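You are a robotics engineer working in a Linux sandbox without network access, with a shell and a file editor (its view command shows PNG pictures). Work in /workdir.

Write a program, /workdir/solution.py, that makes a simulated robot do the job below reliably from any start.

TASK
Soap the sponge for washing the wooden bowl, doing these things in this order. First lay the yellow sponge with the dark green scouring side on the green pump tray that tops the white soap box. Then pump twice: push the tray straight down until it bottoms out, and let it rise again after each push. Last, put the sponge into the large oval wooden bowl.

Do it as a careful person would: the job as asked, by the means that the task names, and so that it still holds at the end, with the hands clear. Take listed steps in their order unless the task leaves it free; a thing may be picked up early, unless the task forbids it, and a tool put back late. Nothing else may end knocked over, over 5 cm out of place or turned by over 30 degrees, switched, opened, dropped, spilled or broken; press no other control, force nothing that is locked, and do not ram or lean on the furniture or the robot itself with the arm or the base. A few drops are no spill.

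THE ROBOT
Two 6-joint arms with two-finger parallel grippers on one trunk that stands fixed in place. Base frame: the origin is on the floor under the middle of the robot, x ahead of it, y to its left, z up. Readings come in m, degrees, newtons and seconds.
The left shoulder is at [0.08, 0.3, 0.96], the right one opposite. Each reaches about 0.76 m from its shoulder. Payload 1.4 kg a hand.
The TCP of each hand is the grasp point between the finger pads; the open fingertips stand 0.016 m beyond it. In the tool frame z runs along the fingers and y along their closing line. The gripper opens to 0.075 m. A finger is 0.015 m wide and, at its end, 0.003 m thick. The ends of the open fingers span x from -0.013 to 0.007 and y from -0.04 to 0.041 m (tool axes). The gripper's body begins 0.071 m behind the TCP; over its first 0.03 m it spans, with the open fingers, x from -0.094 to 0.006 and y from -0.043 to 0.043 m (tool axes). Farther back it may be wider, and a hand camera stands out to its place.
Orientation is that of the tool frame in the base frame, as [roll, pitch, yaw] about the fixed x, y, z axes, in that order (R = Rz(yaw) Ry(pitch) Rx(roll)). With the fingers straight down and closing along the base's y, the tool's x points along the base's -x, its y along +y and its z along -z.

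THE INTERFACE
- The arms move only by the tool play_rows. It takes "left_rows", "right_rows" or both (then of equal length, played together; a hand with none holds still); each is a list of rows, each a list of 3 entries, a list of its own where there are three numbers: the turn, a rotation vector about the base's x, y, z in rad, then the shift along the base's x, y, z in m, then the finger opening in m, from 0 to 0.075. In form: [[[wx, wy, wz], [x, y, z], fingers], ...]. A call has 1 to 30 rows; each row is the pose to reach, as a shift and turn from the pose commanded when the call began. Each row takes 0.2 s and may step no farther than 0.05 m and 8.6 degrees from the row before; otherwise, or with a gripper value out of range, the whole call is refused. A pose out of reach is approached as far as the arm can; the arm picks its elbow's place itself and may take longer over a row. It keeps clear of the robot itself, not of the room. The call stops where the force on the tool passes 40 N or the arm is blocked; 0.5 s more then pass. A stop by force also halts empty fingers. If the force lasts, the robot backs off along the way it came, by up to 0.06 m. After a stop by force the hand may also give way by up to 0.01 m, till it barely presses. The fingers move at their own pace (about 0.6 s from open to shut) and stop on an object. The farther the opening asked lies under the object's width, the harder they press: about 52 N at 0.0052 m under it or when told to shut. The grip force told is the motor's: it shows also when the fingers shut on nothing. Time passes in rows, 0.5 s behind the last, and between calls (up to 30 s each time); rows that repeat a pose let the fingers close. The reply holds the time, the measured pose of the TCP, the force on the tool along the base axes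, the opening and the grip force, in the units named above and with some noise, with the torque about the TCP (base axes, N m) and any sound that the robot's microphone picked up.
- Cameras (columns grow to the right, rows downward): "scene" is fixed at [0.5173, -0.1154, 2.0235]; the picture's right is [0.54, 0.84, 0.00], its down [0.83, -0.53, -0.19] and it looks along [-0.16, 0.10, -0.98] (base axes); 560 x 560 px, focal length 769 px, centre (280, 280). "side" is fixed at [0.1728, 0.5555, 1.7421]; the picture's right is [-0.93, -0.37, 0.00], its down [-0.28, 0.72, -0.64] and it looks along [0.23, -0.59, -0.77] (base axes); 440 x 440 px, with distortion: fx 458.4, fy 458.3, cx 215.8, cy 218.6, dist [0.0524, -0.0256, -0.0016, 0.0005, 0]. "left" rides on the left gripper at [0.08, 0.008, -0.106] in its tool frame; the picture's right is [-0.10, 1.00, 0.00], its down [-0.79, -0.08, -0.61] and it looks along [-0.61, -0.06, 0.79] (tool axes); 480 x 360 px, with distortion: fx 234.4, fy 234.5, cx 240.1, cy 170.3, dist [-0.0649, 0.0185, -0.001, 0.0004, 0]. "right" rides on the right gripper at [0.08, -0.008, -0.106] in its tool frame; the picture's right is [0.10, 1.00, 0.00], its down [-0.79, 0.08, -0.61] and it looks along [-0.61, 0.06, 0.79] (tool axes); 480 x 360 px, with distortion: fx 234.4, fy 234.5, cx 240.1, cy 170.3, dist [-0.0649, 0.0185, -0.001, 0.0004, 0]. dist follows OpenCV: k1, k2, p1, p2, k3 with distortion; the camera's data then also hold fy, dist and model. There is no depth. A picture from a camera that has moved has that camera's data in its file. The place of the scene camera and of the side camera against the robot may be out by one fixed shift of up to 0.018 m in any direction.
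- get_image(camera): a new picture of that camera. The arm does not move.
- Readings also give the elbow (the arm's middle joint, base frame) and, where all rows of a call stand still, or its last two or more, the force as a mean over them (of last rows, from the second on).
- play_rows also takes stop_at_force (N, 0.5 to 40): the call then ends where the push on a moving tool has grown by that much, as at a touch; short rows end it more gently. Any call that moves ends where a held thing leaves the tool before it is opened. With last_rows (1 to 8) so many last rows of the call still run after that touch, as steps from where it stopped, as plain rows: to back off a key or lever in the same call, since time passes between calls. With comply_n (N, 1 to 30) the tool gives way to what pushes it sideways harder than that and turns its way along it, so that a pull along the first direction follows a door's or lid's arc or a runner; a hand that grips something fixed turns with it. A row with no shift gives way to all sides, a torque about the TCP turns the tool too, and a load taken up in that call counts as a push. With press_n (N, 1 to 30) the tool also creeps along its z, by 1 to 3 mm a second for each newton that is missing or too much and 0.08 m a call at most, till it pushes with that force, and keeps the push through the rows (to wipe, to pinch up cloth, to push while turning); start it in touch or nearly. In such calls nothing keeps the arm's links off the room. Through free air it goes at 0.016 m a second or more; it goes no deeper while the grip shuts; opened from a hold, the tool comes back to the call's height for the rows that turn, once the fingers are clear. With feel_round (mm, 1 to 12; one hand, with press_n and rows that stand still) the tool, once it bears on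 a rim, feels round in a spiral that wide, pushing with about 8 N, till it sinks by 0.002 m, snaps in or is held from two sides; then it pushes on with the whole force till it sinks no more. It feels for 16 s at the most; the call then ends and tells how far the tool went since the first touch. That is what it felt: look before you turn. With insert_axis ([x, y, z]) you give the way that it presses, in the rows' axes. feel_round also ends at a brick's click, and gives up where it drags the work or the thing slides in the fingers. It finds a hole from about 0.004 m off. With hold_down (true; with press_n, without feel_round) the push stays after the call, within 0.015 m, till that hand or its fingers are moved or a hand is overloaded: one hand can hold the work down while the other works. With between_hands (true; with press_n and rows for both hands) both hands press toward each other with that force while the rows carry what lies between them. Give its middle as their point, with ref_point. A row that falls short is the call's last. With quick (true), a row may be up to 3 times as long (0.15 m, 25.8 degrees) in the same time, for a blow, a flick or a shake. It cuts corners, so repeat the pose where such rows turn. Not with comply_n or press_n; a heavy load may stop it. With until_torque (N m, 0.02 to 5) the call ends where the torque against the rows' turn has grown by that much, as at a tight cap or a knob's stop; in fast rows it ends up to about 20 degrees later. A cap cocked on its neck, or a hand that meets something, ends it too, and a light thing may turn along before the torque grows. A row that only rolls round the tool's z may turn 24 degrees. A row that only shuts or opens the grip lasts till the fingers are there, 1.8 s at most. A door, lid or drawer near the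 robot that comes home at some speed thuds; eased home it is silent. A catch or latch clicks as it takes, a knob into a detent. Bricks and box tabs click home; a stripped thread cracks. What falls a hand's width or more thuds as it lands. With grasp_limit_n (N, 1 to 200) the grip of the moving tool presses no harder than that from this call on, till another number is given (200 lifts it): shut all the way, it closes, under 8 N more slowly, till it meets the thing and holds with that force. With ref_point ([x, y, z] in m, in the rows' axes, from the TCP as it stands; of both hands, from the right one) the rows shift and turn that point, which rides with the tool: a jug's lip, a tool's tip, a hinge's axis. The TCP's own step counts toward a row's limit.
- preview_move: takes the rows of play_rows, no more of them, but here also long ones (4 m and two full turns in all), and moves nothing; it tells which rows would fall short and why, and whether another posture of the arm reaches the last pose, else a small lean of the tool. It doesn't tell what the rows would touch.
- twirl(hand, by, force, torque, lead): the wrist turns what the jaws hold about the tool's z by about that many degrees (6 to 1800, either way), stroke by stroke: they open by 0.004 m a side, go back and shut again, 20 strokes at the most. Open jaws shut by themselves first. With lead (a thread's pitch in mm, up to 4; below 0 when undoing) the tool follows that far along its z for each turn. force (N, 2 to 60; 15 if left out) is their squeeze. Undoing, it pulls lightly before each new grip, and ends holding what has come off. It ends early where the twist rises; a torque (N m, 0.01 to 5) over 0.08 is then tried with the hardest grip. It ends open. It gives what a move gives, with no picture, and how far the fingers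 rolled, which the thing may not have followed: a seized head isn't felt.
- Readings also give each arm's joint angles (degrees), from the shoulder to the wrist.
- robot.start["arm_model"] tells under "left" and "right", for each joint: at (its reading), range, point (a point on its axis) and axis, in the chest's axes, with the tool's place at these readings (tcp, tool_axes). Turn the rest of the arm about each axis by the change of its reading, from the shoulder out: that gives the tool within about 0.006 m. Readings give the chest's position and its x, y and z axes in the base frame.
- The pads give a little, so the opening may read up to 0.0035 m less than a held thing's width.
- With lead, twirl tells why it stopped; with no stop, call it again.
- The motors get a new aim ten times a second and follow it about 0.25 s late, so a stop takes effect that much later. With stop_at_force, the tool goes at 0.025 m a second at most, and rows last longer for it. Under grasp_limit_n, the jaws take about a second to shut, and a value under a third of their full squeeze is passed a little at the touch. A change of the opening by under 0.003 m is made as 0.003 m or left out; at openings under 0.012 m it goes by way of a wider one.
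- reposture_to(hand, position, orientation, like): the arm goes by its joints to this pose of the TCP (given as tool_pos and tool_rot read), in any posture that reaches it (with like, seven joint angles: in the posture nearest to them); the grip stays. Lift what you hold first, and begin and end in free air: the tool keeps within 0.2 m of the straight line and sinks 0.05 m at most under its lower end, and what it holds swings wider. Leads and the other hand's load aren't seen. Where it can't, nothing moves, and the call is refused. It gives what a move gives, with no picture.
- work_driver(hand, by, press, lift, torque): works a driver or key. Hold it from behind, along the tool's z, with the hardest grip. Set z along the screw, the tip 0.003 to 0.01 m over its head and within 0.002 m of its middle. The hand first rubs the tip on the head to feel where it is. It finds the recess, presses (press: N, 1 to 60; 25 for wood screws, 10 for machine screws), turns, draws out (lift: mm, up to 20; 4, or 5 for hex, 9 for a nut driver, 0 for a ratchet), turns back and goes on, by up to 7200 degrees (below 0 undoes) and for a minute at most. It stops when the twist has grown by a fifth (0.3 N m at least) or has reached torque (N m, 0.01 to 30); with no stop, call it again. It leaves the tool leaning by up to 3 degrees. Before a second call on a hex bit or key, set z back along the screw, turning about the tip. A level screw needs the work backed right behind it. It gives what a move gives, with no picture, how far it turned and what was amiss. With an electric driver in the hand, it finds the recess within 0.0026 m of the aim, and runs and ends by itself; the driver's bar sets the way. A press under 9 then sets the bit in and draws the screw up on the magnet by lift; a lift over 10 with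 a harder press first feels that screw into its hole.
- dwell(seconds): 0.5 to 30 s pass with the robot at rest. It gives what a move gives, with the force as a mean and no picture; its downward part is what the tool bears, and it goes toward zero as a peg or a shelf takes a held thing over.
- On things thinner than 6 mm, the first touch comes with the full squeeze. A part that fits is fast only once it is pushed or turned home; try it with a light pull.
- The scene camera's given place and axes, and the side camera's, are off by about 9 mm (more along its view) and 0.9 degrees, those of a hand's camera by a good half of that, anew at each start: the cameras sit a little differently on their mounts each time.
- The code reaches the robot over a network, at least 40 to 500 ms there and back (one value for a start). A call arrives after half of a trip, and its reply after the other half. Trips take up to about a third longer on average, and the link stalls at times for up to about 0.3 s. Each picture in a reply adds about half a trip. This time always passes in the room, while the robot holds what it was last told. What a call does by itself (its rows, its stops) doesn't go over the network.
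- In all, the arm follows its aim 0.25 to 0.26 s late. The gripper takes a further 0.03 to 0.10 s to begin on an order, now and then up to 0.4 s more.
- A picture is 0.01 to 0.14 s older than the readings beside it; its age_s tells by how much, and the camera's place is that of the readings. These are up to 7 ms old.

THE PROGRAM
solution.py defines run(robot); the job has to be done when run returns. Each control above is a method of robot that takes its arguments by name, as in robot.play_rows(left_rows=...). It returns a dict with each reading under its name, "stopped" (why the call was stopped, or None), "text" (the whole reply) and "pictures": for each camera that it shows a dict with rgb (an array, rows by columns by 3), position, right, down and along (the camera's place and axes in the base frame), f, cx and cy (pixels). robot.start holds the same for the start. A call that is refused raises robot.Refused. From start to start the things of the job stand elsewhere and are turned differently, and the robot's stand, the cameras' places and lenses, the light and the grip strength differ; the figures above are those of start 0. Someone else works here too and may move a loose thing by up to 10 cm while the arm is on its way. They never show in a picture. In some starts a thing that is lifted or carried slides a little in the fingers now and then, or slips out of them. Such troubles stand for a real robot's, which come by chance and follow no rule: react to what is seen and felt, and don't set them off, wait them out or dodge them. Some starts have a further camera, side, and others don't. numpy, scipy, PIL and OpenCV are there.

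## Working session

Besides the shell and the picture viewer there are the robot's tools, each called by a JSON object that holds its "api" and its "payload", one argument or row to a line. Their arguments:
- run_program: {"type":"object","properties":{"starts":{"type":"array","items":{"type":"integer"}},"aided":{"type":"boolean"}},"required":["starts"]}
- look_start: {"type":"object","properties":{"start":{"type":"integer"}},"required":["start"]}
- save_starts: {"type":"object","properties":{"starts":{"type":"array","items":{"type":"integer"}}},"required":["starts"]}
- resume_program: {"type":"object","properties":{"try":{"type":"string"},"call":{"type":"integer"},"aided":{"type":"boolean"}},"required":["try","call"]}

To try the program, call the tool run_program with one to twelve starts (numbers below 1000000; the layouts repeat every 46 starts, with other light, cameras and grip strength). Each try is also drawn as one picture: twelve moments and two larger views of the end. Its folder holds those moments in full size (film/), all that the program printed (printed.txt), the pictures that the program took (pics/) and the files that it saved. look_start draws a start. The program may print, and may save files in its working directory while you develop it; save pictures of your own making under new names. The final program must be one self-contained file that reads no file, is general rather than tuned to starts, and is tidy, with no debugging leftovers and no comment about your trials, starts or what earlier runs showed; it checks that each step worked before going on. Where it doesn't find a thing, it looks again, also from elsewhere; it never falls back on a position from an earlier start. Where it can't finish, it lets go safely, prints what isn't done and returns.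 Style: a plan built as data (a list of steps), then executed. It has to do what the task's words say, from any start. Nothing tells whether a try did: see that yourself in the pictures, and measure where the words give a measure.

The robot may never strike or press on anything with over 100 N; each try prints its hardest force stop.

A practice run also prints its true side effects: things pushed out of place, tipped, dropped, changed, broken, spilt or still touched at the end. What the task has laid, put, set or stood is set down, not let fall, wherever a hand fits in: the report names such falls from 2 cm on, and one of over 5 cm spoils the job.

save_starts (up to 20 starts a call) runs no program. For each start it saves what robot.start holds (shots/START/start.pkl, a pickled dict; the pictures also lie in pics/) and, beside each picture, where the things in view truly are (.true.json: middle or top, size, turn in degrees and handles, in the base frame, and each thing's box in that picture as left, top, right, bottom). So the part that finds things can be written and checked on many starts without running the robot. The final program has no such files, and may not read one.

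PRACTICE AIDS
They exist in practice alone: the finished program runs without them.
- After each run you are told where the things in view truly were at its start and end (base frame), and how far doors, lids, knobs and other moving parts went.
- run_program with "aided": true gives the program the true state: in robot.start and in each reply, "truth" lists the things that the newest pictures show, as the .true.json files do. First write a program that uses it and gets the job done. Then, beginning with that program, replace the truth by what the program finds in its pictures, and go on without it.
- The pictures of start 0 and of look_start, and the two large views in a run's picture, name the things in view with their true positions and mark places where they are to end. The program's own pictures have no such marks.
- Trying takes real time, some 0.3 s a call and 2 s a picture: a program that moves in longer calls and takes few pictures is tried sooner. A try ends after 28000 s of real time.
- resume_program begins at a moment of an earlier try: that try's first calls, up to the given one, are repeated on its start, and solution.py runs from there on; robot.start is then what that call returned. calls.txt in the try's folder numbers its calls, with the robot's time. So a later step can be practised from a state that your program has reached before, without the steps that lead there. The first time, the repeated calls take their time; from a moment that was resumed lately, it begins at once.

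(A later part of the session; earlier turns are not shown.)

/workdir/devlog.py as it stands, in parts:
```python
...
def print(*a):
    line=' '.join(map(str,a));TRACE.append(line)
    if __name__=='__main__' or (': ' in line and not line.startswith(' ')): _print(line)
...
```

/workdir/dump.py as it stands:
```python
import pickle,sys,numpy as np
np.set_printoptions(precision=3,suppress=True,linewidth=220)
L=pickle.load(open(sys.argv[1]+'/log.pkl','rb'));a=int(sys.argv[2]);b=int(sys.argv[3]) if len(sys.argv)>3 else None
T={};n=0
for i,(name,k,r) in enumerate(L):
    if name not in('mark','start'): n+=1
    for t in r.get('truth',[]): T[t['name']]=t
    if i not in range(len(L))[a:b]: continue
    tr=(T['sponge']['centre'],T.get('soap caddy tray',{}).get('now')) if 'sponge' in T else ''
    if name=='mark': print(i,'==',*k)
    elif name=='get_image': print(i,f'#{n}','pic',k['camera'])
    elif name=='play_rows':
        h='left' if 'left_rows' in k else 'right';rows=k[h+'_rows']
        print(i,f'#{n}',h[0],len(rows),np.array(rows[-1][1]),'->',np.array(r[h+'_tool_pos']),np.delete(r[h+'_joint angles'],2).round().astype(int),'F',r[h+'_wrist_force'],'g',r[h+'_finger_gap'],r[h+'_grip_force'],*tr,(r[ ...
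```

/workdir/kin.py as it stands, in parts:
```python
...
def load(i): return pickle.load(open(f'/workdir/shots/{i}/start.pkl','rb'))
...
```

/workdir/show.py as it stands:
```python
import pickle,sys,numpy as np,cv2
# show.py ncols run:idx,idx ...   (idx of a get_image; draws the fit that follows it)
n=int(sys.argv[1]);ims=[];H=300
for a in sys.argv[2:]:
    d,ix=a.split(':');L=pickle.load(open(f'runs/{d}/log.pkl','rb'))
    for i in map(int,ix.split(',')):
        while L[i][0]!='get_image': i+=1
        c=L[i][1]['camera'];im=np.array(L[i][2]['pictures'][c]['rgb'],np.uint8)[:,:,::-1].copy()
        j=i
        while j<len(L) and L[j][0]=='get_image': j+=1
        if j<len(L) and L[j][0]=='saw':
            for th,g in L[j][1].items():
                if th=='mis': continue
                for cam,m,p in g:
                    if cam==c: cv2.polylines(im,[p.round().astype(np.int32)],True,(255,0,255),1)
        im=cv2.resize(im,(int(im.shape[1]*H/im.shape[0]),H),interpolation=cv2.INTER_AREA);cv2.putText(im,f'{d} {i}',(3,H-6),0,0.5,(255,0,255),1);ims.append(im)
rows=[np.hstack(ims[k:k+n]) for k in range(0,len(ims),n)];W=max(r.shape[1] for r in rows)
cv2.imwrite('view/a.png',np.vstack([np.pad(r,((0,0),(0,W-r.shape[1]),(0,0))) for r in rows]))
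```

View /workdir/view/a.png

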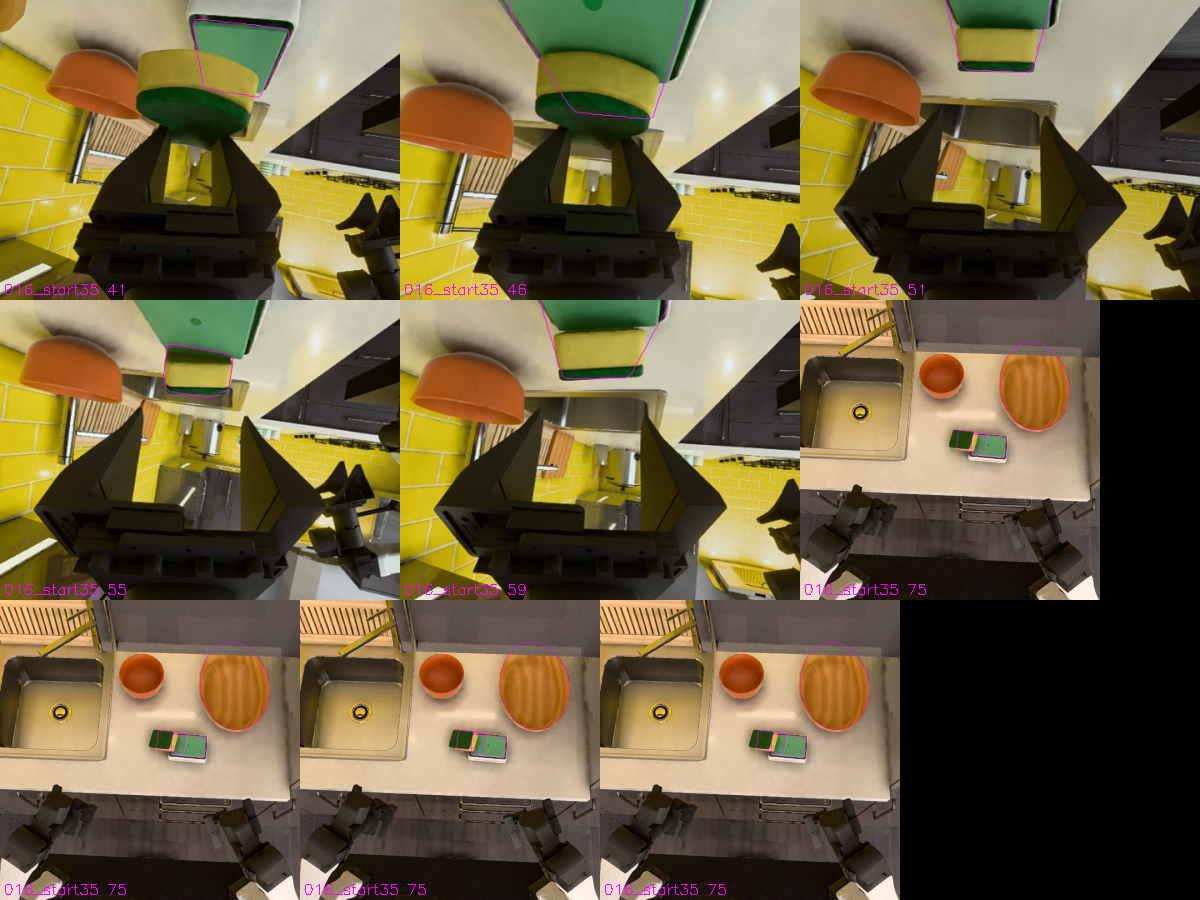

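```bash
cd /workdir && cat > tt.py <<'E'
import pickle,sys,numpy as np
L=pickle.load(open(sys.argv[1]+'/log.pkl','rb'))
for i in range(int(sys.argv[2]),int(sys.argv[3])):
    name,k,r=L[i]
    if 'truth' in r:
        print(i,name,r.get('time_s'),[(t['name'][:12],t.get('centre'),t.get('yaw'),t.get('top_z')) for t in r['truth'] if t['name'] in sys.argv[4:] ])
E
python tt.py runs/016_start35 38 60 sponge "washing-up soap caddy"; python show.py 3 016_start35:42,46,48,51,75,76
```

```text
38 get_image None [('sponge', [0.432, -0.066, 0.958], None, 0.978), ('washing-up s', [0.545, -0.033, 0.93], -93.0, None)]
39 play_rows 62.6 [('sponge', [0.563, -0.094, 1.04], None, 1.062), ('washing-up s', [0.545, -0.033, 0.93], -93.0, None)]
40 play_rows 63.8 [('sponge', [0.563, -0.094, 1.033], None, 1.054), ('washing-up s', [0.545, -0.033, 0.93], -93.0, None)]
41 get_image None [('sponge', [0.563, -0.094, 1.033], None, 1.054), ('washing-up s', [0.545, -0.033, 0.93], -93.0, None)]
42 get_image None [('sponge', [0.563, -0.094, 1.033], None, 1.054), ('washing-up s', [0.545, -0.033, 0.93], -93.0, None)]
44 play_rows 66.8 [('sponge', [0.547, -0.05, 1.001], None, 1.022), ('washing-up s', [0.54, -0.076, 0.93], -93.0, None)]
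45 play_rows 68.5 [('sponge', [0.551, -0.038, 0.973], None, 0.993), ('washing-up s', [0.536, -0.112, 0.93], -93.0, None)]
46 get_image None [('sponge', [0.551, -0.038, 0.973], None, 0.993), ('washing-up s', [0.536, -0.112, 0.93], -93.0, None)]
48 get_image None [('sponge', [0.551, -0.038, 0.973], None, 0.993), ('washing-up s', [0.536, -0.112, 0.93], -93.0, None)]
49 play_rows 71.6 [('sponge', [0.552, -0.026, 0.953], None, 0.997), ('washing-up s', [0.536, -0.112, 0.93], -93.0, None)]
50 play_rows 73.7 [('sponge', [0.552, -0.026, 0.953], None, 0.997), ('washing-up s', [0.536, -0.112, 0.93], -93.0, None)]
51 get_image None [('sponge', [0.552, -0.026, 0.953], None, 0.997), ('washing-up s', [0.536, -0.112, 0.93], -93.0, None)]
53 play_rows 83.4 [('sponge', [0.552, -0.026, 0.953], None, 0.997), ('washing-up s', [0.536, -0.112, 0.93], -93.0, None)]
54 play_rows 84.7 [('sponge', [0.552, -0.026, 0.953], None, 0.997), ('washing-up s', [0.536, -0.112, 0.93], -93.0, None)]
55 get_image None [('sponge', [0.552, -0.026, 0.953], None, 0.997), ('washing-up s', [0.536, -0.112, 0.93], -93.0, None)]
57 play_rows 94.5 [('sponge', [0.552, -0.026, 0.953], None, 0.997), ('washing-up s', [0.536, -0.112, 0.93], -93.0, None)]
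58 play_rows 95.7 [('sponge', [0.552, -0.026, 0.953], None, 0.997), ('washing-up s', [0.536, -0.112, 0.93], -93.0, None)]
59 get_image None [('sponge', [0.552, -0.026, 0.953], None, 0.997), ('washing-up s', [0.536, -0.112, 0.93], -93.0, None)]
```

View /workdir/view/a.png

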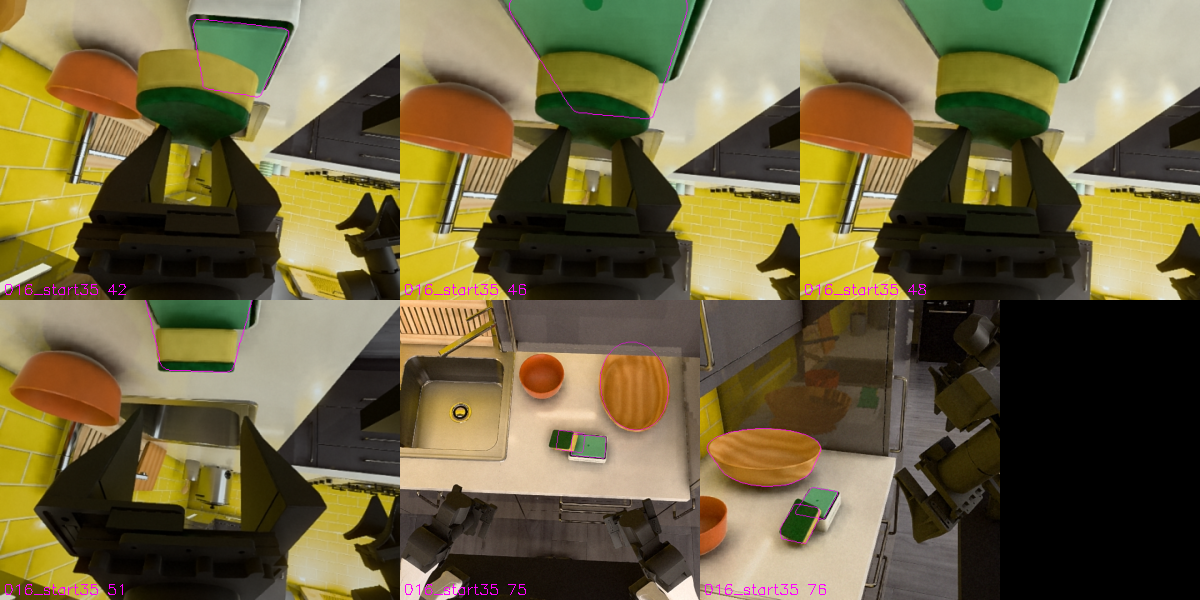

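```bash
cd /workdir && cat replay.py tail.py; python tail.py 016_start40 016_start33; cat k_move.py
```

```text
import sys,time,pickle
exec(open('solution.py').read())
class FR:
    def __init__(s,st): s.start=st;s.Refused=Exception;s.pics={}
    def get_image(s,camera): return {'pictures':{camera:s.pics[camera]}}
def replay(d,want):
    """yields (i, job, camera) at each get_image, with the room set to the truth"""
    L=pickle.load(open('runs/'+d+'/log.pkl','rb'));fr=FR(L[0][2]);lg=Logged(fr);job=Job(lg);lg.saw=lambda *a:None
    job.room.front=0.4;job.room.left=0.2
    for i,(n,k,r) in enumerate(L):
        lg.note(r)
        if n=='play_rows': job.eyes.link.state=r
        if n=='get_image':
            fr.pics[k['camera']]=r['pictures'][k['camera']];lg.log=lg.log[:1]
            for t in('sponge','box','bowl'): setattr(job.room,t,lg.true(t))
            if want(i,L): yield i,job,k['camera'],L
            elif k['camera'] in HANDS and job.arms[k['camera']]['finger_gap']>0.073: job.eyes.view(k['camera'])
import pickle,sys,numpy as np
np.set_printoptions(precision=3,suppress=True,linewidth=220)
# bowl and sponge from the last bowl plan on
for d in sys.argv[1:]:
    L=pickle.load(open('runs/'+d+'/log.pkl','rb'));tr=open('runs/'+d+'/trace.txt').read().split('\n')
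    k=max(i for i,l in enumerate(tr) if l.startswith('bowl ['));print('--',d,[l for l in tr[:k] if l.startswith('fetch')][-1],tr[k],*[l for l in tr[k:] if 'release' in l or 'in bowl' in l])
    i0=int([l for l in tr[:k] if 'saw bowl' in l][-1].split()[0]);T={};last=None
    for i,(n,kw,r) in enumerate(L):
        for t in r.get('truth',[]): T[t['name']]=t
        if i>i0 and n=='play_rows':
            h='left' if 'left_rows' in kw else 'right';cur=(T['sponge']['centre'],T['wooden dough bowl']['centre'][:2],T['wooden dough bowl']['yaw'])
            if cur!=last: print('  ',i,len(kw[h+'_rows']),np.array(r[h+'_tool_pos']),'g',r[h+'_finger_gap'],*cur,'top',T['sponge']['top_z'])
            last=cur
-- 016_start40 fetch right 14.3 20.0 0.026 relay left 21.5 bowl [12.6] drop 20 [ 8. 63. 28. 21. -1.  1.] [ 0.765 -0.192  0.971] [0.999 0.    0.036]   140 release r g9.2 33mm true-believed [ 2  4 -1] top 48 at [ 0.771 -0.188  0.967]   in bowl right 80.6
   133 26 [ 0.741 -0.193  1.031] g 0.033 [0.753, -0.188, 0.992] [0.793, -0.171] 77.0 top 1.041
   134 6 [ 0.761 -0.192  1.008] g 0.033 [0.77, -0.189, 0.97] [0.793, -0.171] 77.0 top 1.019
   135 2 [ 0.761 -0.191  1.007] g 0.033 [0.769, -0.188, 0.969] [0.793, -0.171] 77.0 top 1.017
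   136 2 [ 0.763 -0.191  1.003] g 0.033 [0.771, -0.188, 0.967] [0.793, -0.171] 77.0 top 1.015
   141 5 [ 0.765 -0.19   1.008] g 0.0749 [0.775, -0.187, 0.969] [0.793, -0.171] 77.0 top 1.017
   142 7 [ 0.71  -0.202  1.02 ] g 0.0749 [0.74, -0.189, 0.97] [0.759, -0.17] 80.0 top 1.017
   143 5 [ 0.708 -0.201  1.02 ] g 0.0333 [0.742, -0.201, 0.972] [0.759, -0.17] 80.0 top 1.023
   144 21 [ 0.476 -0.13   1.151] g 0.0333 [0.736, -0.192, 0.969] [0.759, -0.17] 80.0 top 1.017
-- 016_start33 fetch right 9.5 20.0 0.026 relay right 16.5 bowl [7.5] drop 17 [ 8. 54. 42. 20. -4. -2.] [ 0.728 -0.19   0.966] [0.984 0.018 0.176]   149 release r g7.6 32mm true-believed [ 5  0 -9] top 45 at [ 0.739 -0.189  0.962]   in bowl right 61.7
   141 29 [ 0.709 -0.193  1.041] g 0.0328 [0.723, -0.192, 0.984] [0.758, -0.186] -61.0 top 1.034
   142 3 [ 0.713 -0.193  1.029] g 0.0328 [0.726, -0.192, 0.972] [0.758, -0.186] -61.0 top 1.022
   143 6 [ 0.734 -0.19   1.019] g 0.0328 [0.739, -0.19, 0.967] [0.758, -0.186] -61.0 top 1.014
   144 4 [ 0.734 -0.189  1.015] g 0.0328 [0.739, -0.19, 0.964] [0.758, -0.186] -61.0 top 1.01
   145 3 [ 0.735 -0.188  1.01 ] g 0.0324 [0.739, -0.189, 0.962] [0.758, -0.186] -61.0 top 1.007
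   150 5 [ 0.727 -0.189  0.977] g 0.0748 [0.77, -0.176, 0.938] [0.758, -0.186] -62.0 top 0.954
   151 10 [ 0.689 -0.196  1.042] g 0.0748 [0.759, -0.184, 0.938] [0.75, -0.192] -65.0 top 0.954


# ---------------------------------------------------------------- moving
def eased(count):
    """Shares of the way for so many rows, gentle at both ends."""
    t = np.arange(1, count + 1) / count
    return t - np.sin(2 * np.pi * t) / (2 * np.pi) * 0.8


def route(room, hand, start, goal, gap, held):
    """Dense joint path from start to goal, bent to keep clear of everything; a held sponge stays low over the worktop."""
    rng = np.random.default_rng(0)
    t = np.linspace(0, 1, 33)[:, None]
    bumps = np.stack([np.sin(np.pi * t), np.sin(2 * np.pi * t), np.sin(np.pi * t) ** 0.5])[..., 0]
    spread = np.array([0.5, 0.25, 0.25])[:, None] * [0.3, 0.5, 0.5, 0.5, 0.4, 0.6]

    def paths(weights):
        return start + (goal - start) * t + bumps.T @ weights

    def rate(q):
        centres, free = room.clearance(hand, q, gap, held, with_sponge=held is None)
        allowed = np.minimum(np.minimum(free[:, :1] + 0.25 * t, free[:, -1:] + 0.25 * (1 - t)), 0.035)
        short = np.maximum(allowed - free, 0).max(2)
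        past = np.maximum(np.maximum(JOINT_LOW + 0.03 - q, q - JOINT_HIGH + 0.03), 0)[:, 1:-1].sum((1, 2))
        straight = np.maximum(np.minimum(0.6, q[:, [0, -1], 2].min(1))[:, None] - q[..., 2], 0).sum(1)
        length = np.linalg.norm(np.diff(centres, axis=1), axis=-1).mean(2).sum(1)
        x, _, z = np.moveaxis(centres[:, :, 0], -1, 0)
        astray = np.maximum(z - z[:, [0, -1]].max(), 0) + 2 * np.maximum(x[:, [0, -1]].min() - x, 0)
        cost = length + 3 * astray.mean(1) * (held is not None) + 600 * (short ** 2).sum(1) + 5 * past + straight
        return cost, (np.minimum(allowed, 0) - free).max((1, 2))

    best = np.zeros((3, 6))
    for scale in (1.0, 0.5, 0.3, 0.2, 0.12, 0.07):
        weights = best + np.concatenate([np.zeros((1, 3, 6)), rng.normal(0, scale, (90, 3, 6)) * spread])
        cost, depth = rate(paths(weights))
        best = weights[cost.argmin()]
    if depth[cost.argmin()] > 0.008:
        raise Setback(f"no clear way for the {hand} arm")
    return paths(best)


class Arm:
    """One arm's controls, in terms of the hand's true pose as far as it is known."""

    def __init__(self, link, room, hand):
        self.link, self.room, self.hand = link, room, hand
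        self.gap = OPEN
        self.held = None

    def __getitem__(self, reading):
        return np.array(self.link.state[f"{self.hand}_{reading}"], float)

    @property
    def reading(self):
        return Pose(self["tool_pos"], Rotation.from_euler("xyz", self["tool_rot"], degrees=True).as_matrix())

    @property
    def tool(self):
        return self.room.as_true(self.hand, self.reading)

    @property
    def joints(self):
        angles = np.radians(np.delete(self["joint angles"], 2) - [0, 0, 0, 0, 90, 0])
        return angles * [-SIDE[self.hand], 1, 1, 1, -SIDE[self.hand], -SIDE[self.hand]]

    def play(self, readings, gap=None, rest=0):
        """Lead the hand through poses as the motors read them, a row each; tells why it was stopped, if it was."""
        self.gap = self.gap if gap is None else gap
        origin = self.reading
        order = list(range(len(readings.pos))) + [-1] * rest
        for first in range(0, len(order), 30):
            part = readings[order[first:first + 30]]
            turns = Rotation.from_matrix(part.rot @ origin.rot.T).as_rotvec()
            rows = [[w.tolist(), (p - origin.pos).tolist(), float(self.gap)] for w, p in zip(turns, part.pos)]
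            stopped = self.link.play(self.hand, rows)
            if stopped:
                return stopped
            origin = part[-1]
        return None

    def reaches(self, tool):
        q, slack = self.room.joints_for(self.hand, tool)
        return (slack > 0) & (q[..., 2] > LEAST_ELBOW)

    def line(self, goal, step=0.01, gap=None, rest=0):
        """Go straight to a pose, or to one a little nearer the shoulder if it lies too far out."""
        nearer = np.arange(0, 0.05, 0.002)[:, None] * level_unit(arm_base(self.hand) - goal.pos)
        goal = goal.shifted(nearer[self.reaches(goal.shifted(nearer)).argmax()])
        now, goal = self.reading, self.room.as_read(self.hand, goal)
        shift, swing = goal.pos - now.pos, Rotation.from_matrix(goal.rot @ now.rot.T).as_rotvec()
        share = eased(int(max(np.linalg.norm(shift) / step, np.linalg.norm(swing) / 0.06)) + 1)[:, None]
        return self.play(Pose(now.pos + share * shift, spin_of(share * swing) @ now.rot), gap, rest)

    def settle(self, goal, within, tries=3):
        """Take up what the soft joints have left short."""
        for _ in range(tries):
            if np.linalg.norm(goal.pos - self.tool.pos) < within and angle_between(goal.rot, self.tool.rot) < 0.03 + 3 * within:
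                break
            self.check(self.line(goal, 0.005))

    def move(self, goal, within=0.002):
        self.check(self.line(goal, 0.008))
        self.settle(goal, within)

    def sink(self, goal, within=0.003):
        """Come down to a pose; the hand stays where it is if it comes to rest below it."""
        for _ in range(3):
            self.check(self.line(goal, 0.006))
            if self.tool.pos[2] < goal.pos[2] + within:
                break

    def follow(self, path, gap=None, step=0.025):
        pos, rot, _ = forward(self.hand, path)
        effort = np.max([np.linalg.norm(np.diff(pos, axis=0), axis=1) / step, angle_between(rot[1:], rot[:-1]) / 0.075,
                         np.abs(np.diff(path, axis=0)).max(1) / 0.085], 0)
        done = np.append(0, np.cumsum(effort + 1e-6))
        marks = eased(int(done[-1]) + 2) * done[-1]
        q = np.column_stack([np.interp(marks, done, joint) for joint in path.T])
        return self.play(Pose(*forward(self.hand, q)[:2]), gap)

    def go(self, q, gap=None):
        """Travel to these joint angles, round whatever is in the way."""
        path = route(self.room, self.hand, self.joints, q, OPEN if self.held is None else PINCH, self.held)
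        self.check(self.follow(path, gap))
        self.settle(self.room.as_true(self.hand, Pose(*forward(self.hand, q)[:2])), 0.008, 2)

    def grip(self, gap):
        self.play(self.reading[None], gap, rest=4)

    def holding(self):
        return self["grip_force"] > 2.5 and self["finger_gap"] > 0.015

    def check(self, stopped):
        if self.held is not None and not self.holding():
            self.held = None
            self.grip(OPEN)
            raise Setback("the sponge slipped out of the hand")
        if stopped:
            raise Setback(f"the {self.hand} arm was stopped: {stopped}")


class Link:
    """The calls to the robot, and its latest readings."""

    def __init__(self, robot):
        self.robot = robot
        self.state = robot.start

    def play(self, hand, rows):
        self.state = self.robot.play_rows(**{f"{hand}_rows": rows})
        return self.state["stopped"]

    def picture(self, camera):
        return self.robot.get_image(camera=camera)["pictures"][camera]
```

```bash
cd /workdir && cat k_plan.py k_world.py
```

```text
# ---------------------------------------------------------------- choosing poses
HOVER = 0.06


def strain(room, hand, tool, gap, held=None, touching=False):
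    """Cost of tool poses: infinite out of reach or in collision, higher near either."""
    q, slack = room.joints_for(hand, tool)
    cost = np.full(slack.shape, np.inf)
    near = (slack > np.radians(3)) & (q[..., 2] > LEAST_ELBOW + np.radians(1))
    free = room.clearance(hand, q[near], gap, held)[1]
    tips, rest = free[:, :4].min(1), free[:, 4:].min(1)
    value = (np.maximum(1 - np.degrees(slack[near]) / 12, 0) ** 2 + np.maximum((50 - np.degrees(q[near][:, 2])) / 18, 0) ** 2
             + 2 * np.maximum(1 - rest / 0.015, 0) ** 2)
    cost[near] = np.where((rest > 0) & (touching | (tips > 0)), value, np.inf)
    return cost


def way_out(tool, sponge):
    """Direction in which the open hand leaves the sponge: up and back along its length."""
    length = sponge.rot[..., 0]
    lean = np.sum(tool.rot[..., 2] * length, -1, keepdims=True)
    way = sponge.rot[..., 2] - 0.6 * lean * length
    return way / np.linalg.norm(way, axis=-1, keepdims=True)


def over(sponge, grasp, height):
    tool = sponge @ grasp
    return tool.shifted(height * way_out(tool, sponge))


def grasp_poses(heading, tilt, roll, back):
    """The fingertips reach equally deep at any tilt, and are centred at any roll."""
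    rot = tool_axes(heading, tilt, roll)
    height = 0.011 * np.cos(tilt) - 0.005 + 0.03 * np.abs(np.sin(roll))
    return Pose(np.column_stack([-back * np.cos(heading), -0.014 * rot[:, 1, 2], height]), rot)


def grasp_set():
    """Tool poses in the sponge's frame that close across its width, their costs, and the holds that they come to."""
    heading, tilt, roll, back = grid([0, np.pi], np.radians(np.arange(-60, 61, 10)), np.radians([-12, -6, 0, 6, 12]),
                                     [-0.026, -0.013, 0.0, 0.013, 0.026])
    sees_end_only = np.degrees(tilt) > 55
    cost = (np.degrees(roll) / 4.5) ** 2 + (back / 0.022) ** 2 + ((np.degrees(tilt) - 10) / 50) ** 2 + 1.5 * sees_end_only
    kinds, kind_of = np.unique([tilt, back], axis=1, return_inverse=True)
    holds = grasp_poses(0 * kinds[0], kinds[0], 0 * kinds[0], kinds[1]).inverted()
    return grasp_poses(heading, tilt, roll, back), cost, holds, kind_of


GRASPS, GRASP_COST, HOLDS, HOLD_OF = grasp_set()


def access(room, hand, sponge, grasps=GRASPS, hover=HOVER):
    """Cost of coming to the sponge (one pose or many) with each grasp and leaving it again."""
    sponge = Pose(sponge.pos[..., None, :], sponge.rot[..., None, :, :])
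    return strain(room, hand, sponge @ grasps, OPEN) + 0.5 * strain(room, hand, over(sponge, grasps, hover), OPEN)


def tray_seats(room):
    """Poses of the sponge on the tray, with the cost of lying askew."""
    skew = np.radians([0, -12, 12, -25, 25, -45, 45, -68, 68, 90])
    skew = np.concatenate([skew, skew + np.pi])
    seat = room.box.pos + UP * (BOX[2] + SPONGE[2] / 2)
    return Pose(np.tile(seat, (len(skew), 1)), turn(2, room.box.yaw + skew)), 9 * np.abs(np.sin(skew))


def worktop_seats(room):
    """Poses of the sponge on free worktop."""
    x, y = grid(np.arange(0.34, 0.62, 0.04), np.arange(-0.25, 0.2, 0.06))
    places = np.column_stack([x, y, np.full(len(x), WORKTOP + SPONGE[2] / 2)])
    places = places[room.is_free(places, 0.075)]
    index, yaw = grid(np.arange(len(places)), np.radians(np.arange(0, 360, 30)))
    return Pose(places[index], turn(2, yaw))


def hangs(sponge):
    """1 where the sponge hangs by its end, 0 where it is more nearly level."""
    return np.clip((np.abs(sponge.rot[..., 2, 0]) - 0.8) / 0.08, 0, 1)


def bowl_settling(sponge):
    """How far the sponge's middle sinks when it is let go at these poses (in the bowl's frame), and how far it rolls."""
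    azimuth = np.arctan2(sponge.rot[..., 1, 0], sponge.rot[..., 0, 0])
    along, across = grid([-1.0, 1.0], [-1.0, 1.0])
    corners = np.column_stack([along, across, -np.ones(4)]) * (SPONGE / 2 - [0.003, 0.003, 0])
    pitch = roll = 0 * azimuth
    for _ in range(6):
        rot = turn(2, azimuth) @ turn(1, pitch) @ turn(0, roll)
        points = Pose(sponge.pos * [1, 1, 0], rot).carry(corners)
        rise = np.interp(bowl_reach(points), *BOWL_INSIDE) - points[..., 2]
        pitch, roll = pitch - 0.5 * rise @ along / (2 * SPONGE[0]), roll + 0.5 * rise @ across / (2 * SPONGE[1])
    normal, reach = rot[..., 2], bowl_reach(sponge.pos)
    misfit = np.degrees(np.arccos(np.minimum(np.abs(np.sum(normal * sponge.rot[..., 2], -1)), 1)))
    slope = np.degrees(np.arccos(normal[..., 2]))
    tumbles = np.clip(np.max([(misfit - 20) / 30, (slope - 38) / 15, (reach - 0.6) / 0.1, hangs(sponge)], 0), 0, 1)
    stands = np.clip((np.abs(sponge.rot[..., 2, 0]) - 0.94) / 0.04, 0, 1) * np.clip((0.5 - reach) / 0.2, 0, 1)
    floor = BOWL_INSIDE[1][0] + SPONGE[2] / 2 + 0.003 + 0.012 * stands
    drop = sponge.pos[..., 2] - (rise.mean(-1) * (1 - tumbles) + floor * tumbles)
    return drop, np.sum(normal * sponge.rot[..., 1], -1) * (1 - hangs(sponge))


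def bowl_cost(room, tool, held):
    """Cost of letting go at these tool poses. A sponge that rolls as it settles may wedge between the open fingers."""
    sponge = room.bowl.inverted() @ tool @ held
    balls = sponge_balls()
    gap = (bowl_distance(sponge.carry(balls[:, :3])) - balls[:, 3]).min(-1)
    drop, roll = bowl_settling(sponge)
    reach, finger_under = bowl_reach(sponge.pos), tool.rot[..., 2, 1]
    cost = (400 * np.maximum(drop - 0.006, 0) + 1500 * np.maximum(-gap, 0) + 200 * np.maximum(sponge.pos[..., 2] - 0.045, 0)
            + 30 * roll ** 2 + 14 * finger_under ** 2 + 4 * reach ** 2)
    return np.where(reach < 0.8, cost, np.inf)


def bowl_release(room, hand, holds, breed=12):
    """For each hold (the sponge's pose in the tool), the best tool pose to let go in the bowl, and its cost."""
    def tools(spec):
        pos = room.bowl.carry(spec[..., :3])
        out = pos - arm_base(hand)
        return Pose(pos, tool_axes(np.arctan2(out[..., 1], out[..., 0]) + spec[..., 3], spec[..., 4], 0.0, spec[..., 5]))

    rng = np.random.default_rng(0)
    span = np.array([0.15, 0.10, 0.05, 0.4, 0.7, 2.0])
    spec = rng.uniform(-1, 1, (60000, 6)) * span + [0, 0, 0.078, 0, 0.8, 0]
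    spec = spec[bowl_reach(spec) < 0.85]
    spec = spec[np.argsort(~np.isfinite(strain(room, hand, tools(spec), OPEN)), kind="stable")[:40 * breed]]
    spec = np.tile(spec, (len(holds.pos), 1, 1))
    for scale in 0.2 * 0.72 ** np.arange(9):
        cost = strain(room, hand, tools(spec), OPEN) + bowl_cost(room, tools(spec), holds[:, None])
        best = np.take_along_axis(spec, np.argsort(cost)[:, :10, None], 1)
        fresh = np.repeat(best, breed, 1)
        spec = np.concatenate([best, fresh + rng.normal(0, scale, fresh.shape) * span], 1)
        if np.isinf(cost).all():
            break
    return tools(best[:, 0]), cost.min(1)


def bowl_exit(room, hand, tool):
    """The shift by which the open hand leaves the sponge in the bowl: back and up, but not along its closing line."""
    lift = np.array([0.3, 0.6, 1.0, 1.5, 2.5])
    ways = lift[:, None] * (UP - tool.rot[:, 1] * tool.rot[2, 1]) - tool.rot[:, 2]
    ways *= 0.07 / np.linalg.norm(ways, axis=1, keepdims=True)
    tools = Pose(tool.pos + np.array([0.2, 0.5, 1.0])[:, None, None] * ways, np.broadcast_to(tool.rot, (3, len(lift), 3, 3)))
    return ways[np.argmin(np.minimum(strain(room, hand, tools, OPEN, touching=True), 10).sum(0) + 0.5 * np.log(lift) ** 2)]


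def press(room, hand, now):
    """Cost, hand and tool pose for pushing on the sponge's middle with shut fingertips, as upright as may be."""
    top = room.sponge.pos + UP * SPONGE[2] / 2
    tilt, spin = grid(np.radians(np.arange(0, 66, 5)), np.radians(np.arange(-90, 91, 15)))
    rot = tool_axes(heading_of(top - arm_base(hand)), tilt, 0.0, spin)
    tools = Pose(top - 0.016 * rot[..., 2], rot)
    cost = (strain(room, hand, tools.shifted(-0.02 * UP), SHUT, touching=True) + strain(room, hand, tools.shifted(0.04 * UP), SHUT)
            + 6 * (1 - np.cos(tilt)) + 0.5 * angle_between(rot, now.rot) + 3 * np.linalg.norm(now.pos - top))
    return cost.min(), hand, tools[cost.argmin()]


def sweep(room, hand, quarter):
    """Cost, hand, tool pose in the sponge's frame, and pull for shifting the sponge by one of its four sides."""
    sponge = room.sponge
    side = turn(2, sponge.yaw + quarter * np.pi / 2)[:, 0]
    out, top = np.abs(np.array([side, UP]) @ sponge.rot) @ SPONGE / 2
    tilt, veer, spin = grid(np.radians(np.arange(10, 66, 5)), np.radians(np.arange(-45, 46, 15)), np.radians(np.arange(-90, 91, 30)))
    rot = tool_axes(heading_of(sponge.pos - arm_base(hand)) + veer, tilt, 0.0, spin)
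    behind = out + 0.008 + 0.012 * np.maximum(rot[..., 2] @ side, 0) / np.cos(tilt)
    tools = Pose(sponge.pos + behind[:, None] * side + (top - 0.012) * UP - 0.016 * rot[..., 2], rot)
    bearing, length = grid(np.radians([-30, -15, 0, 15, 30]), [0.06, 0.09, 0.12])
    pulls = -length[:, None] * (turn(2, bearing) @ side)
    ends = Pose(sponge.pos + pulls, np.tile(turn(2, sponge.yaw), (len(pulls), 1, 1)))
    onward = np.min([access(room, taker, ends) + GRASP_COST for taker in HANDS], (0, 2))
    clear = room.is_free(ends.pos, 0.05) & (room.room_at(sponge.pos + pulls / 2) > 0.03)
    outcome = np.where(clear, np.minimum(onward, 20) + 8 * bearing ** 2 - 20 * length + 100 * out, np.inf)
    way = np.array([sum(strain(room, hand, tools.shifted(share * pull), SHUT) for share in (0, 0.5, 1)) for pull in pulls])
    cost = way + outcome[:, None] + strain(room, hand, tools.shifted(0.026 * UP), SHUT) + veer ** 2 + 4 * tilt
    pull, tool = np.unravel_index(cost.argmin(), cost.shape)
    return cost.min(), hand, sponge.inverted() @ tools[tool], pulls[pull]


def vantage(room, hand, near, held, mount, points, reach, steep):
    """A tool pose not far from near, in which the hand's camera looks down on the points past fingers and sponge."""
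    rng = np.random.default_rng(0)
    shift = rng.uniform([-1, -1, 0.3], [1, 1, 1.5], (6000, 3)) * reach
    swing = rng.normal(0, 2 * reach, (6000, 3)) * rng.uniform(0, 1, (6000, 1))
    tools = Pose(near.pos + shift, spin_of(swing) @ near.rot)
    cameras = tools @ mount
    rays = points - cameras.pos[:, None]
    rays /= np.linalg.norm(rays, axis=-1, keepdims=True)
    local = rays @ cameras.rot
    seen = np.all(np.abs(local[..., :2]) < [0.92, 0.64] * local[..., 2:], -1)
    centres, radii = arm_balls(mount.inverted(), np.zeros((5, 3)), OPEN if held is None else PINCH, held)
    for centre, radius in zip(centres, radii + 0.003):
        if centre[2] > 1.2 * radius:
            seen &= local @ centre < np.sqrt(centre @ centre - radius ** 2)
    grazing = np.maximum(rays[..., 2].mean(1) + steep, 0)
    cost = (strain(room, hand, tools, OPEN, held) + 15 * (1 - seen.mean(1)) + 15 * grazing + 60 * np.maximum(room.front - tools.pos[:, 0], 0)
            + (2 * np.linalg.norm(shift, axis=1) + 0.4 * np.linalg.norm(swing, axis=1)) / reach)
    if np.isinf(cost.min()):
        raise Setback(f"the {hand} arm has no place to look from")
    return tools[cost.argmin()]


# ---------------------------------------------------------------- the things and the room
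WORKTOP = 0.91
SPONGE = np.array([0.09, 0.06, 0.032])
BOX = np.array([0.13, 0.09, 0.048])
TRAY = np.array([0.116, 0.076, 0.008])
BOWL = np.array([0.34, 0.233, 0.104])
BOWL_OUTSIDE = ([0.40, 0.52, 0.70, 0.82, 0.877, 0.935, 1.0], [0.0, 0.008, 0.02, 0.035, 0.055, 0.08, 0.104])
BOWL_INSIDE = ([0.0, 0.40, 0.52, 0.67, 0.77, 0.83, 0.89, 0.95], [0.010, 0.011, 0.016, 0.028, 0.042, 0.06, 0.082, 0.104])
FINGER_END = ((0.016, (-0.0075, 0.003), 0.0025), (-0.016, (-0.04, 0.0015), 0.0093))
OPEN, TOUCH, PINCH, SHUT = 0.075, 0.046, 0.032, 0.0
SAG = 0.01


@dataclass
class Pose:
    pos: np.ndarray
    rot: np.ndarray

    @property
    def yaw(self):
        return float(np.arctan2(self.rot[1, 0], self.rot[0, 0]))

    def __matmul__(self, other):
        return Pose(self.pos + apply(self.rot, other.pos), self.rot @ other.rot)

    def __getitem__(self, index):
        return Pose(self.pos[index], self.rot[index])

    def inverted(self):
        back = np.swapaxes(self.rot, -1, -2)
        return Pose(-apply(back, self.pos), back)

    def shifted(self, shift):
        return Pose(self.pos + shift, self.rot)

    def carry(self, points):
        """Points given in this frame, in the outer frame."""
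        return self.pos[..., None, :] + points @ np.swapaxes(self.rot, -1, -2)

    def local(self, points):
        return (points - self.pos) @ self.rot


def grid(*axes):
    return [a.ravel() for a in np.meshgrid(*axes, indexing="ij")]


def level_unit(vec):
    return vec * [1, 1, 0] / np.hypot(vec[0], vec[1])


def heading_of(vec):
    return np.arctan2(vec[..., 1], vec[..., 0])


def angle_between(rot_a, rot_b):
    return np.arccos(np.clip((np.sum(rot_a * rot_b, (-1, -2)) - 1) / 2, -1, 1))


def corner_distance(*overs):
    """Distance from the region in which all of these coordinates are negative."""
    over = np.stack(overs, -1)
    return np.linalg.norm(np.maximum(over, 0), axis=-1) + np.minimum(over.max(-1), 0)


def box_distance(points, half):
    return corner_distance(*np.moveaxis(np.abs(points) - half, -1, 0))


def bowl_reach(points):
    """0 in the bowl's middle, 1 at its rim."""
    return np.hypot(points[..., 0] / BOWL[0], points[..., 1] / BOWL[1]) * 2


@functools.cache
def bowl_field(cell=0.0025):
    cells = np.moveaxis(np.indices((104, 84, 80)), 0, -1) * cell
    reach = bowl_reach(cells)
    solid = (reach <= 1) & (cells[..., 2] <= np.interp(reach, *BOWL_INSIDE))
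    field = np.where(solid, 0.5 - ndimage.distance_transform_edt(solid), ndimage.distance_transform_edt(~solid) - 0.5)
    return field * cell, cell


def bowl_distance(points):
    field, cell = bowl_field()
    folded = np.concatenate([np.abs(points[..., :2]), points[..., 2:]], -1)
    return ndimage.map_coordinates(field, np.moveaxis(folded, -1, 0) / cell, order=1, mode="nearest")


def hand_balls(gap):
    """Balls (x, y, z, radius) round the hand and its camera; the radii allow for the wrist's play."""
    finger = [(-0.002, 0.002, 0.011, 0.005), (-0.003, 0.003, 0.0, 0.009), (-0.006, 0.005, -0.016, 0.013),
              (-0.009, 0.008, -0.034, 0.018), (-0.013, 0.010, -0.055, 0.024)]
    balls = [(x, side * (gap / 2 + y), z, r) for x, y, z, r in finger for side in (-1, 1)]
    balls += [(x, y, -0.088, r) for x, r in ((-0.012, 0.027), (-0.045, 0.03), (-0.078, 0.03)) for y in (-0.03, 0.03)]
    balls += [(-0.044, 0, -0.125, 0.045), (0.012, 0, -0.122, 0.018), (0.036, 0, -0.119, 0.018),
              (0.06, 0, -0.116, 0.019), (0.085, 0, -0.113, 0.032)]
    return np.array(balls)


def sponge_balls():
    x, y = grid([-0.031, 0.0, 0.031], [-0.016, 0.016])
    return np.column_stack([x, y, 0 * x, np.full(len(x), SPONGE[2] / 2)])


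def arm_balls(tool, links, gap, held=None):
    """Centres and radii of balls round the whole arm, with the sponge if held gives its pose in the tool."""
    balls = hand_balls(gap)
    if held is not None:
        sponge = sponge_balls()
        balls = np.vstack([balls, np.column_stack([held.carry(sponge[:, :3]), sponge[:, 3]])])
    share = np.array([[0.5, 0.5, 0, 0, 0], [0, 1, 0, 0, 0], [0, 0.67, 0.33, 0, 0], [0, 0.33, 0.67, 0, 0],
                      [0, 0, 1, 0, 0], [0, 0, 0, 1, 0], [0, 0, 0, 0, 1]])
    centres = np.concatenate([tool.carry(balls[:, :3]), share @ links], -2)
    return centres, np.concatenate([balls[:, 3], [0.04, 0.05, 0.04, 0.04, 0.05, 0.045, 0.045]])


class Room:
    """What the cameras have shown. Box and bowl are posed at their foot, the sponge at its middle.
    front and left bound the part of the worktop that is known to bear things."""

    def __init__(self):
        self.sponge = self.box = self.bowl = None
        self.front, self.left = np.inf, -np.inf
        self.misread = {hand: Pose(SAG * UP, np.eye(3)) for hand in HANDS}

    def as_read(self, hand, tool):
        """What the motors read when the hand truly has this pose."""
        return Pose(tool.pos + self.misread[hand].pos, self.misread[hand].rot @ tool.rot)

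    def as_true(self, hand, tool):
        return Pose(tool.pos - self.misread[hand].pos, self.misread[hand].rot.T @ tool.rot)

    def joints_for(self, hand, tool):
        tool = self.as_read(hand, tool)
        return inverse(hand, tool.pos, tool.rot)

    def sponge_on_tray(self):
        place = self.box.local(self.sponge.pos) - (BOX[2] + SPONGE[2] / 2) * UP
        return np.all(np.abs(place) < [0.03, 0.022, 0.01])

    def room_at(self, places):
        """Distance of places on the worktop from the box and the bowl."""
        return np.minimum(box_distance(self.box.local(places), BOX * [0.5, 0.5, 1]), bowl_distance(self.bowl.local(places + 0.08 * UP)))

    def is_free(self, places, radius):
        """Whether these places lie on known worktop, with so much room round them."""
        x, y = places[:, 0], places[:, 1]
        return (x >= self.front) & (y <= self.left) & (y > self.right_end() + 0.1) & (self.room_at(places) > radius)

    def right_end(self):
        """Tall furniture may stand beside the worktop: only as far as the bowl lies is the room known to be free."""
        if self.bowl is None:
            return -0.3
        return min(-0.3, self.bowl.pos[1] - np.hypot(*(self.bowl.rot[1, :2] * BOWL[:2] / 2)))

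    def clearance(self, hand, q, gap, held=None, with_sponge=False):
        """Centres of the arm's balls and their distance from the worktop, the things, the furniture and the other arm."""
        pos, rot, links = forward(hand, q)
        centres, radii = arm_balls(self.as_true(hand, Pose(pos, rot)), links, gap, held)
        x, y, z = np.moveaxis(centres, -1, 0)
        gaps = [z - WORKTOP, corner_distance(0.25 - x, y - self.right_end()), corner_distance(0.5 - x, 1.39 - z),
                corner_distance(x - 0.24, y * SIDE[hand] + 0.22)]
        if self.box is not None:
            gaps.append(box_distance(self.box.local(centres), BOX * [0.5, 0.5, 1]))
        if self.bowl is not None:
            gaps.append(bowl_distance(self.bowl.local(centres)))
            gaps.append(corner_distance(0.7 - x, self.bowl.pos[1] + 0.13 - y, z - WORKTOP - BOWL[2]))
        if with_sponge and self.sponge is not None:
            gaps.append(box_distance(self.sponge.local(centres), SPONGE / 2))
        return centres, np.min(gaps, 0) - radii
```

```bash
cd /workdir && python dump.py runs/016_start40 131 150; tail -15 runs/016_start40/trace.txt; python dump.py runs/016_start33 144 156;  python show.py 3 016_start40:137,139,140,145 016_start33:148,153
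```

```text
131 #126 pic side
133 #128 r 26 [ 0.263 -0.063 -0.115] -> [ 0.741 -0.193  1.031] [ 8 53 43 15 89  2] F [-0.8, 0.0, 0.5] g 0.033 8.9 [0.753, -0.188, 0.992] -0.0 
134 #129 r 6 [ 0.019  0.001 -0.03 ] -> [ 0.761 -0.192  1.008] [ 8 62 31 18 88  1] F [-11.7, -0.8, -1.7] g 0.033 9.6 [0.77, -0.189, 0.97] -0.0 
135 #130 r 2 [-0.002  0.001 -0.007] -> [ 0.761 -0.191  1.007] [ 8 63 28 20 88  0] F [-0.8, 0.8, 1.5] g 0.033 9.3 [0.769, -0.188, 0.969] -0.0 
136 #131 r 2 [-0.002 -0.    -0.006] -> [ 0.763 -0.191  1.003] [ 8 62 32 17 88  1] F [-11.1, -1.3, -0.7] g 0.033 9.2 [0.771, -0.188, 0.967] -0.0 
137 #132 pic scene
138 #133 pic side
140 #135 pic right
141 #136 r 5 [0. 0. 0.] -> [ 0.765 -0.19   1.008] [ 8 62 32 16 88  0] F [2.3, 0.5, 0.8] g 0.0749 0.0 [0.775, -0.187, 0.969] -0.0 
142 #137 r 7 [-0.05  -0.009  0.046] -> [ 0.71  -0.202  1.02 ] [ 8 42 65  4 88  1] F [7.1, 1.1, 1.2] g 0.0749 0.0 [0.74, -0.189, 0.97] -0.0 
143 #138 r 5 [0. 0. 0.] -> [ 0.708 -0.201  1.02 ] [ 8 41 66  4 88  1] F [1.9, 0.1, -0.4] g 0.0333 0.1 [0.742, -0.201, 0.972] -0.0 
144 #139 r 21 [-0.231  0.071  0.122] -> [ 0.476 -0.13   1.151] [22 25 38 76 86 -8] F [-3.1, -0.7, -1.7] g 0.0333 0.0 [0.736, -0.192, 0.969] -0.0 
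145 #140 r 2 [ 0.001 -0.    -0.01 ] -> [ 0.477 -0.131  1.133] [22 25 42 74 87 -7] F [8.2, 3.2, 6.5] g 0.0333 0.0 [0.736, -0.192, 0.969] -0.0 
146 #141 r 2 [-0.    -0.     0.008] -> [ 0.478 -0.13   1.138] [22 25 42 74 87 -7] F [-1.8, -1.6, -5.0] g 0.0333 0.0 [0.736, -0.192, 0.969] -0.0 
147 #142 r 27 [ 0.21  -0.046 -0.038] -> [ 0.685 -0.175  1.114] [ 16  42  42  37  93 -85] F [0.2, 0.2, 0.3] g 0.0333 0.0 [0.736, -0.192, 0.969] -0.0 
148 #143 r 3 [ 0.003 -0.001 -0.014] -> [ 0.689 -0.177  1.094] [ 16  42  46  34  94 -84] F [4.1, 0.6, 1.9] g 0.0333 0.0 [0.736, -0.192, 0.969] -0.0 
149 #144 pic right
  117 glance sponge 0.90 [0 1 3]
  lateral -0.5
  120 before g0.0 off [-1.6  0.2  1.8] [ 0.427 -0.068  0.926]
  121 before g5.0 off [-1.1  0.5  0.7] [ 0.428 -0.069  0.926]
  123 gripped r g8.6 33mm true-believed [ 7 -6 -3] top 18 at [ 0.428 -0.069  0.931]
  125 lifted r g9.6 33mm true-believed [ 6 -6 -3] top 18 at [ 0.428 -0.069  0.96 ]
  128 vantage r g8.9 33mm true-believed [ 1  0 -8] top 50 at [ 0.473 -0.136  1.105]
  131 saw bowl 0.22/0.77/0.72 d[8 8 1] -3° mis z10 [1 0 0] S
bowl [12.6] drop 20 [ 8. 63. 28. 21. -1.  1.] [ 0.765 -0.192  0.971] [0.999 0.    0.036]
  138 saw bowl 0.44 d[ 6 24  1] -2° S
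  140 release r g9.2 33mm true-believed [ 2  4 -1] top 48 at [ 0.771 -0.188  0.967]
  left [-0.047 -0.008  0.051] 0.0333 0.1
  in bowl right 80.6
== 150 #124 take the hands clear
Done: the sponge is soaped and lies in the bowl.
144 #139 r 4 [-0.004  0.    -0.018] -> [ 0.734 -0.189  1.015] [ 8 53 42 18 85 -3] F [8.3, 0.8, 5.4] g 0.0328 6.9 [0.739, -0.19, 0.964] -0.0 
145 #140 r 3 [-0.004 -0.    -0.014] -> [ 0.735 -0.188  1.01 ] [ 8 54 42 18 85 -3] F [4.5, 1.3, 5.5] g 0.0324 7.6 [0.739, -0.189, 0.962] -0.0 
146 #141 pic scene
147 #142 pic side
149 #144 pic right
150 #145 r 5 [0. 0. 0.] -> [ 0.727 -0.189  0.977] [ 8 56 42 21 85 -3] F [1.6, -0.5, 1.3] g 0.0748 0.1 [0.77, -0.176, 0.938] -0.0 
151 #146 r 10 [-0.034 -0.008  0.088] -> [ 0.689 -0.196  1.042] [ 8 42 54 22 85 -3] F [14.6, 2.9, 3.4] g 0.0748 0.2 [0.759, -0.184, 0.938] -0.0 
152 #147 r 5 [0. 0. 0.] -> [ 0.688 -0.196  1.042] [ 8 41 55 21 85 -3] F [5.2, 0.2, 0.8] g 0.0324 0.2 [0.759, -0.184, 0.938] -0.0 
153 #148 r 20 [-0.182  0.05   0.073] -> [ 0.507 -0.149  1.127] [16 29 39 73 82  0] F [5.1, 0.2, 4.8] g 0.0324 0.1 [0.759, -0.184, 0.938] -0.0 
154 #149 r 3 [-0.001  0.003 -0.013] -> [ 0.505 -0.149  1.112] [16 29 41 72 82  0] F [7.1, 1.5, 5.5] g 0.0324 0.1 [0.759, -0.184, 0.938] -0.0 
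155 #150 r 23 [ 0.184 -0.025  0.003] -> [ 0.687 -0.172  1.121] [ 16  39  49  30  94 -90] F [1.9, -0.6, 1.9] g 0.0324 0.0 [0.759, -0.184, 0.938] -0.0 
```

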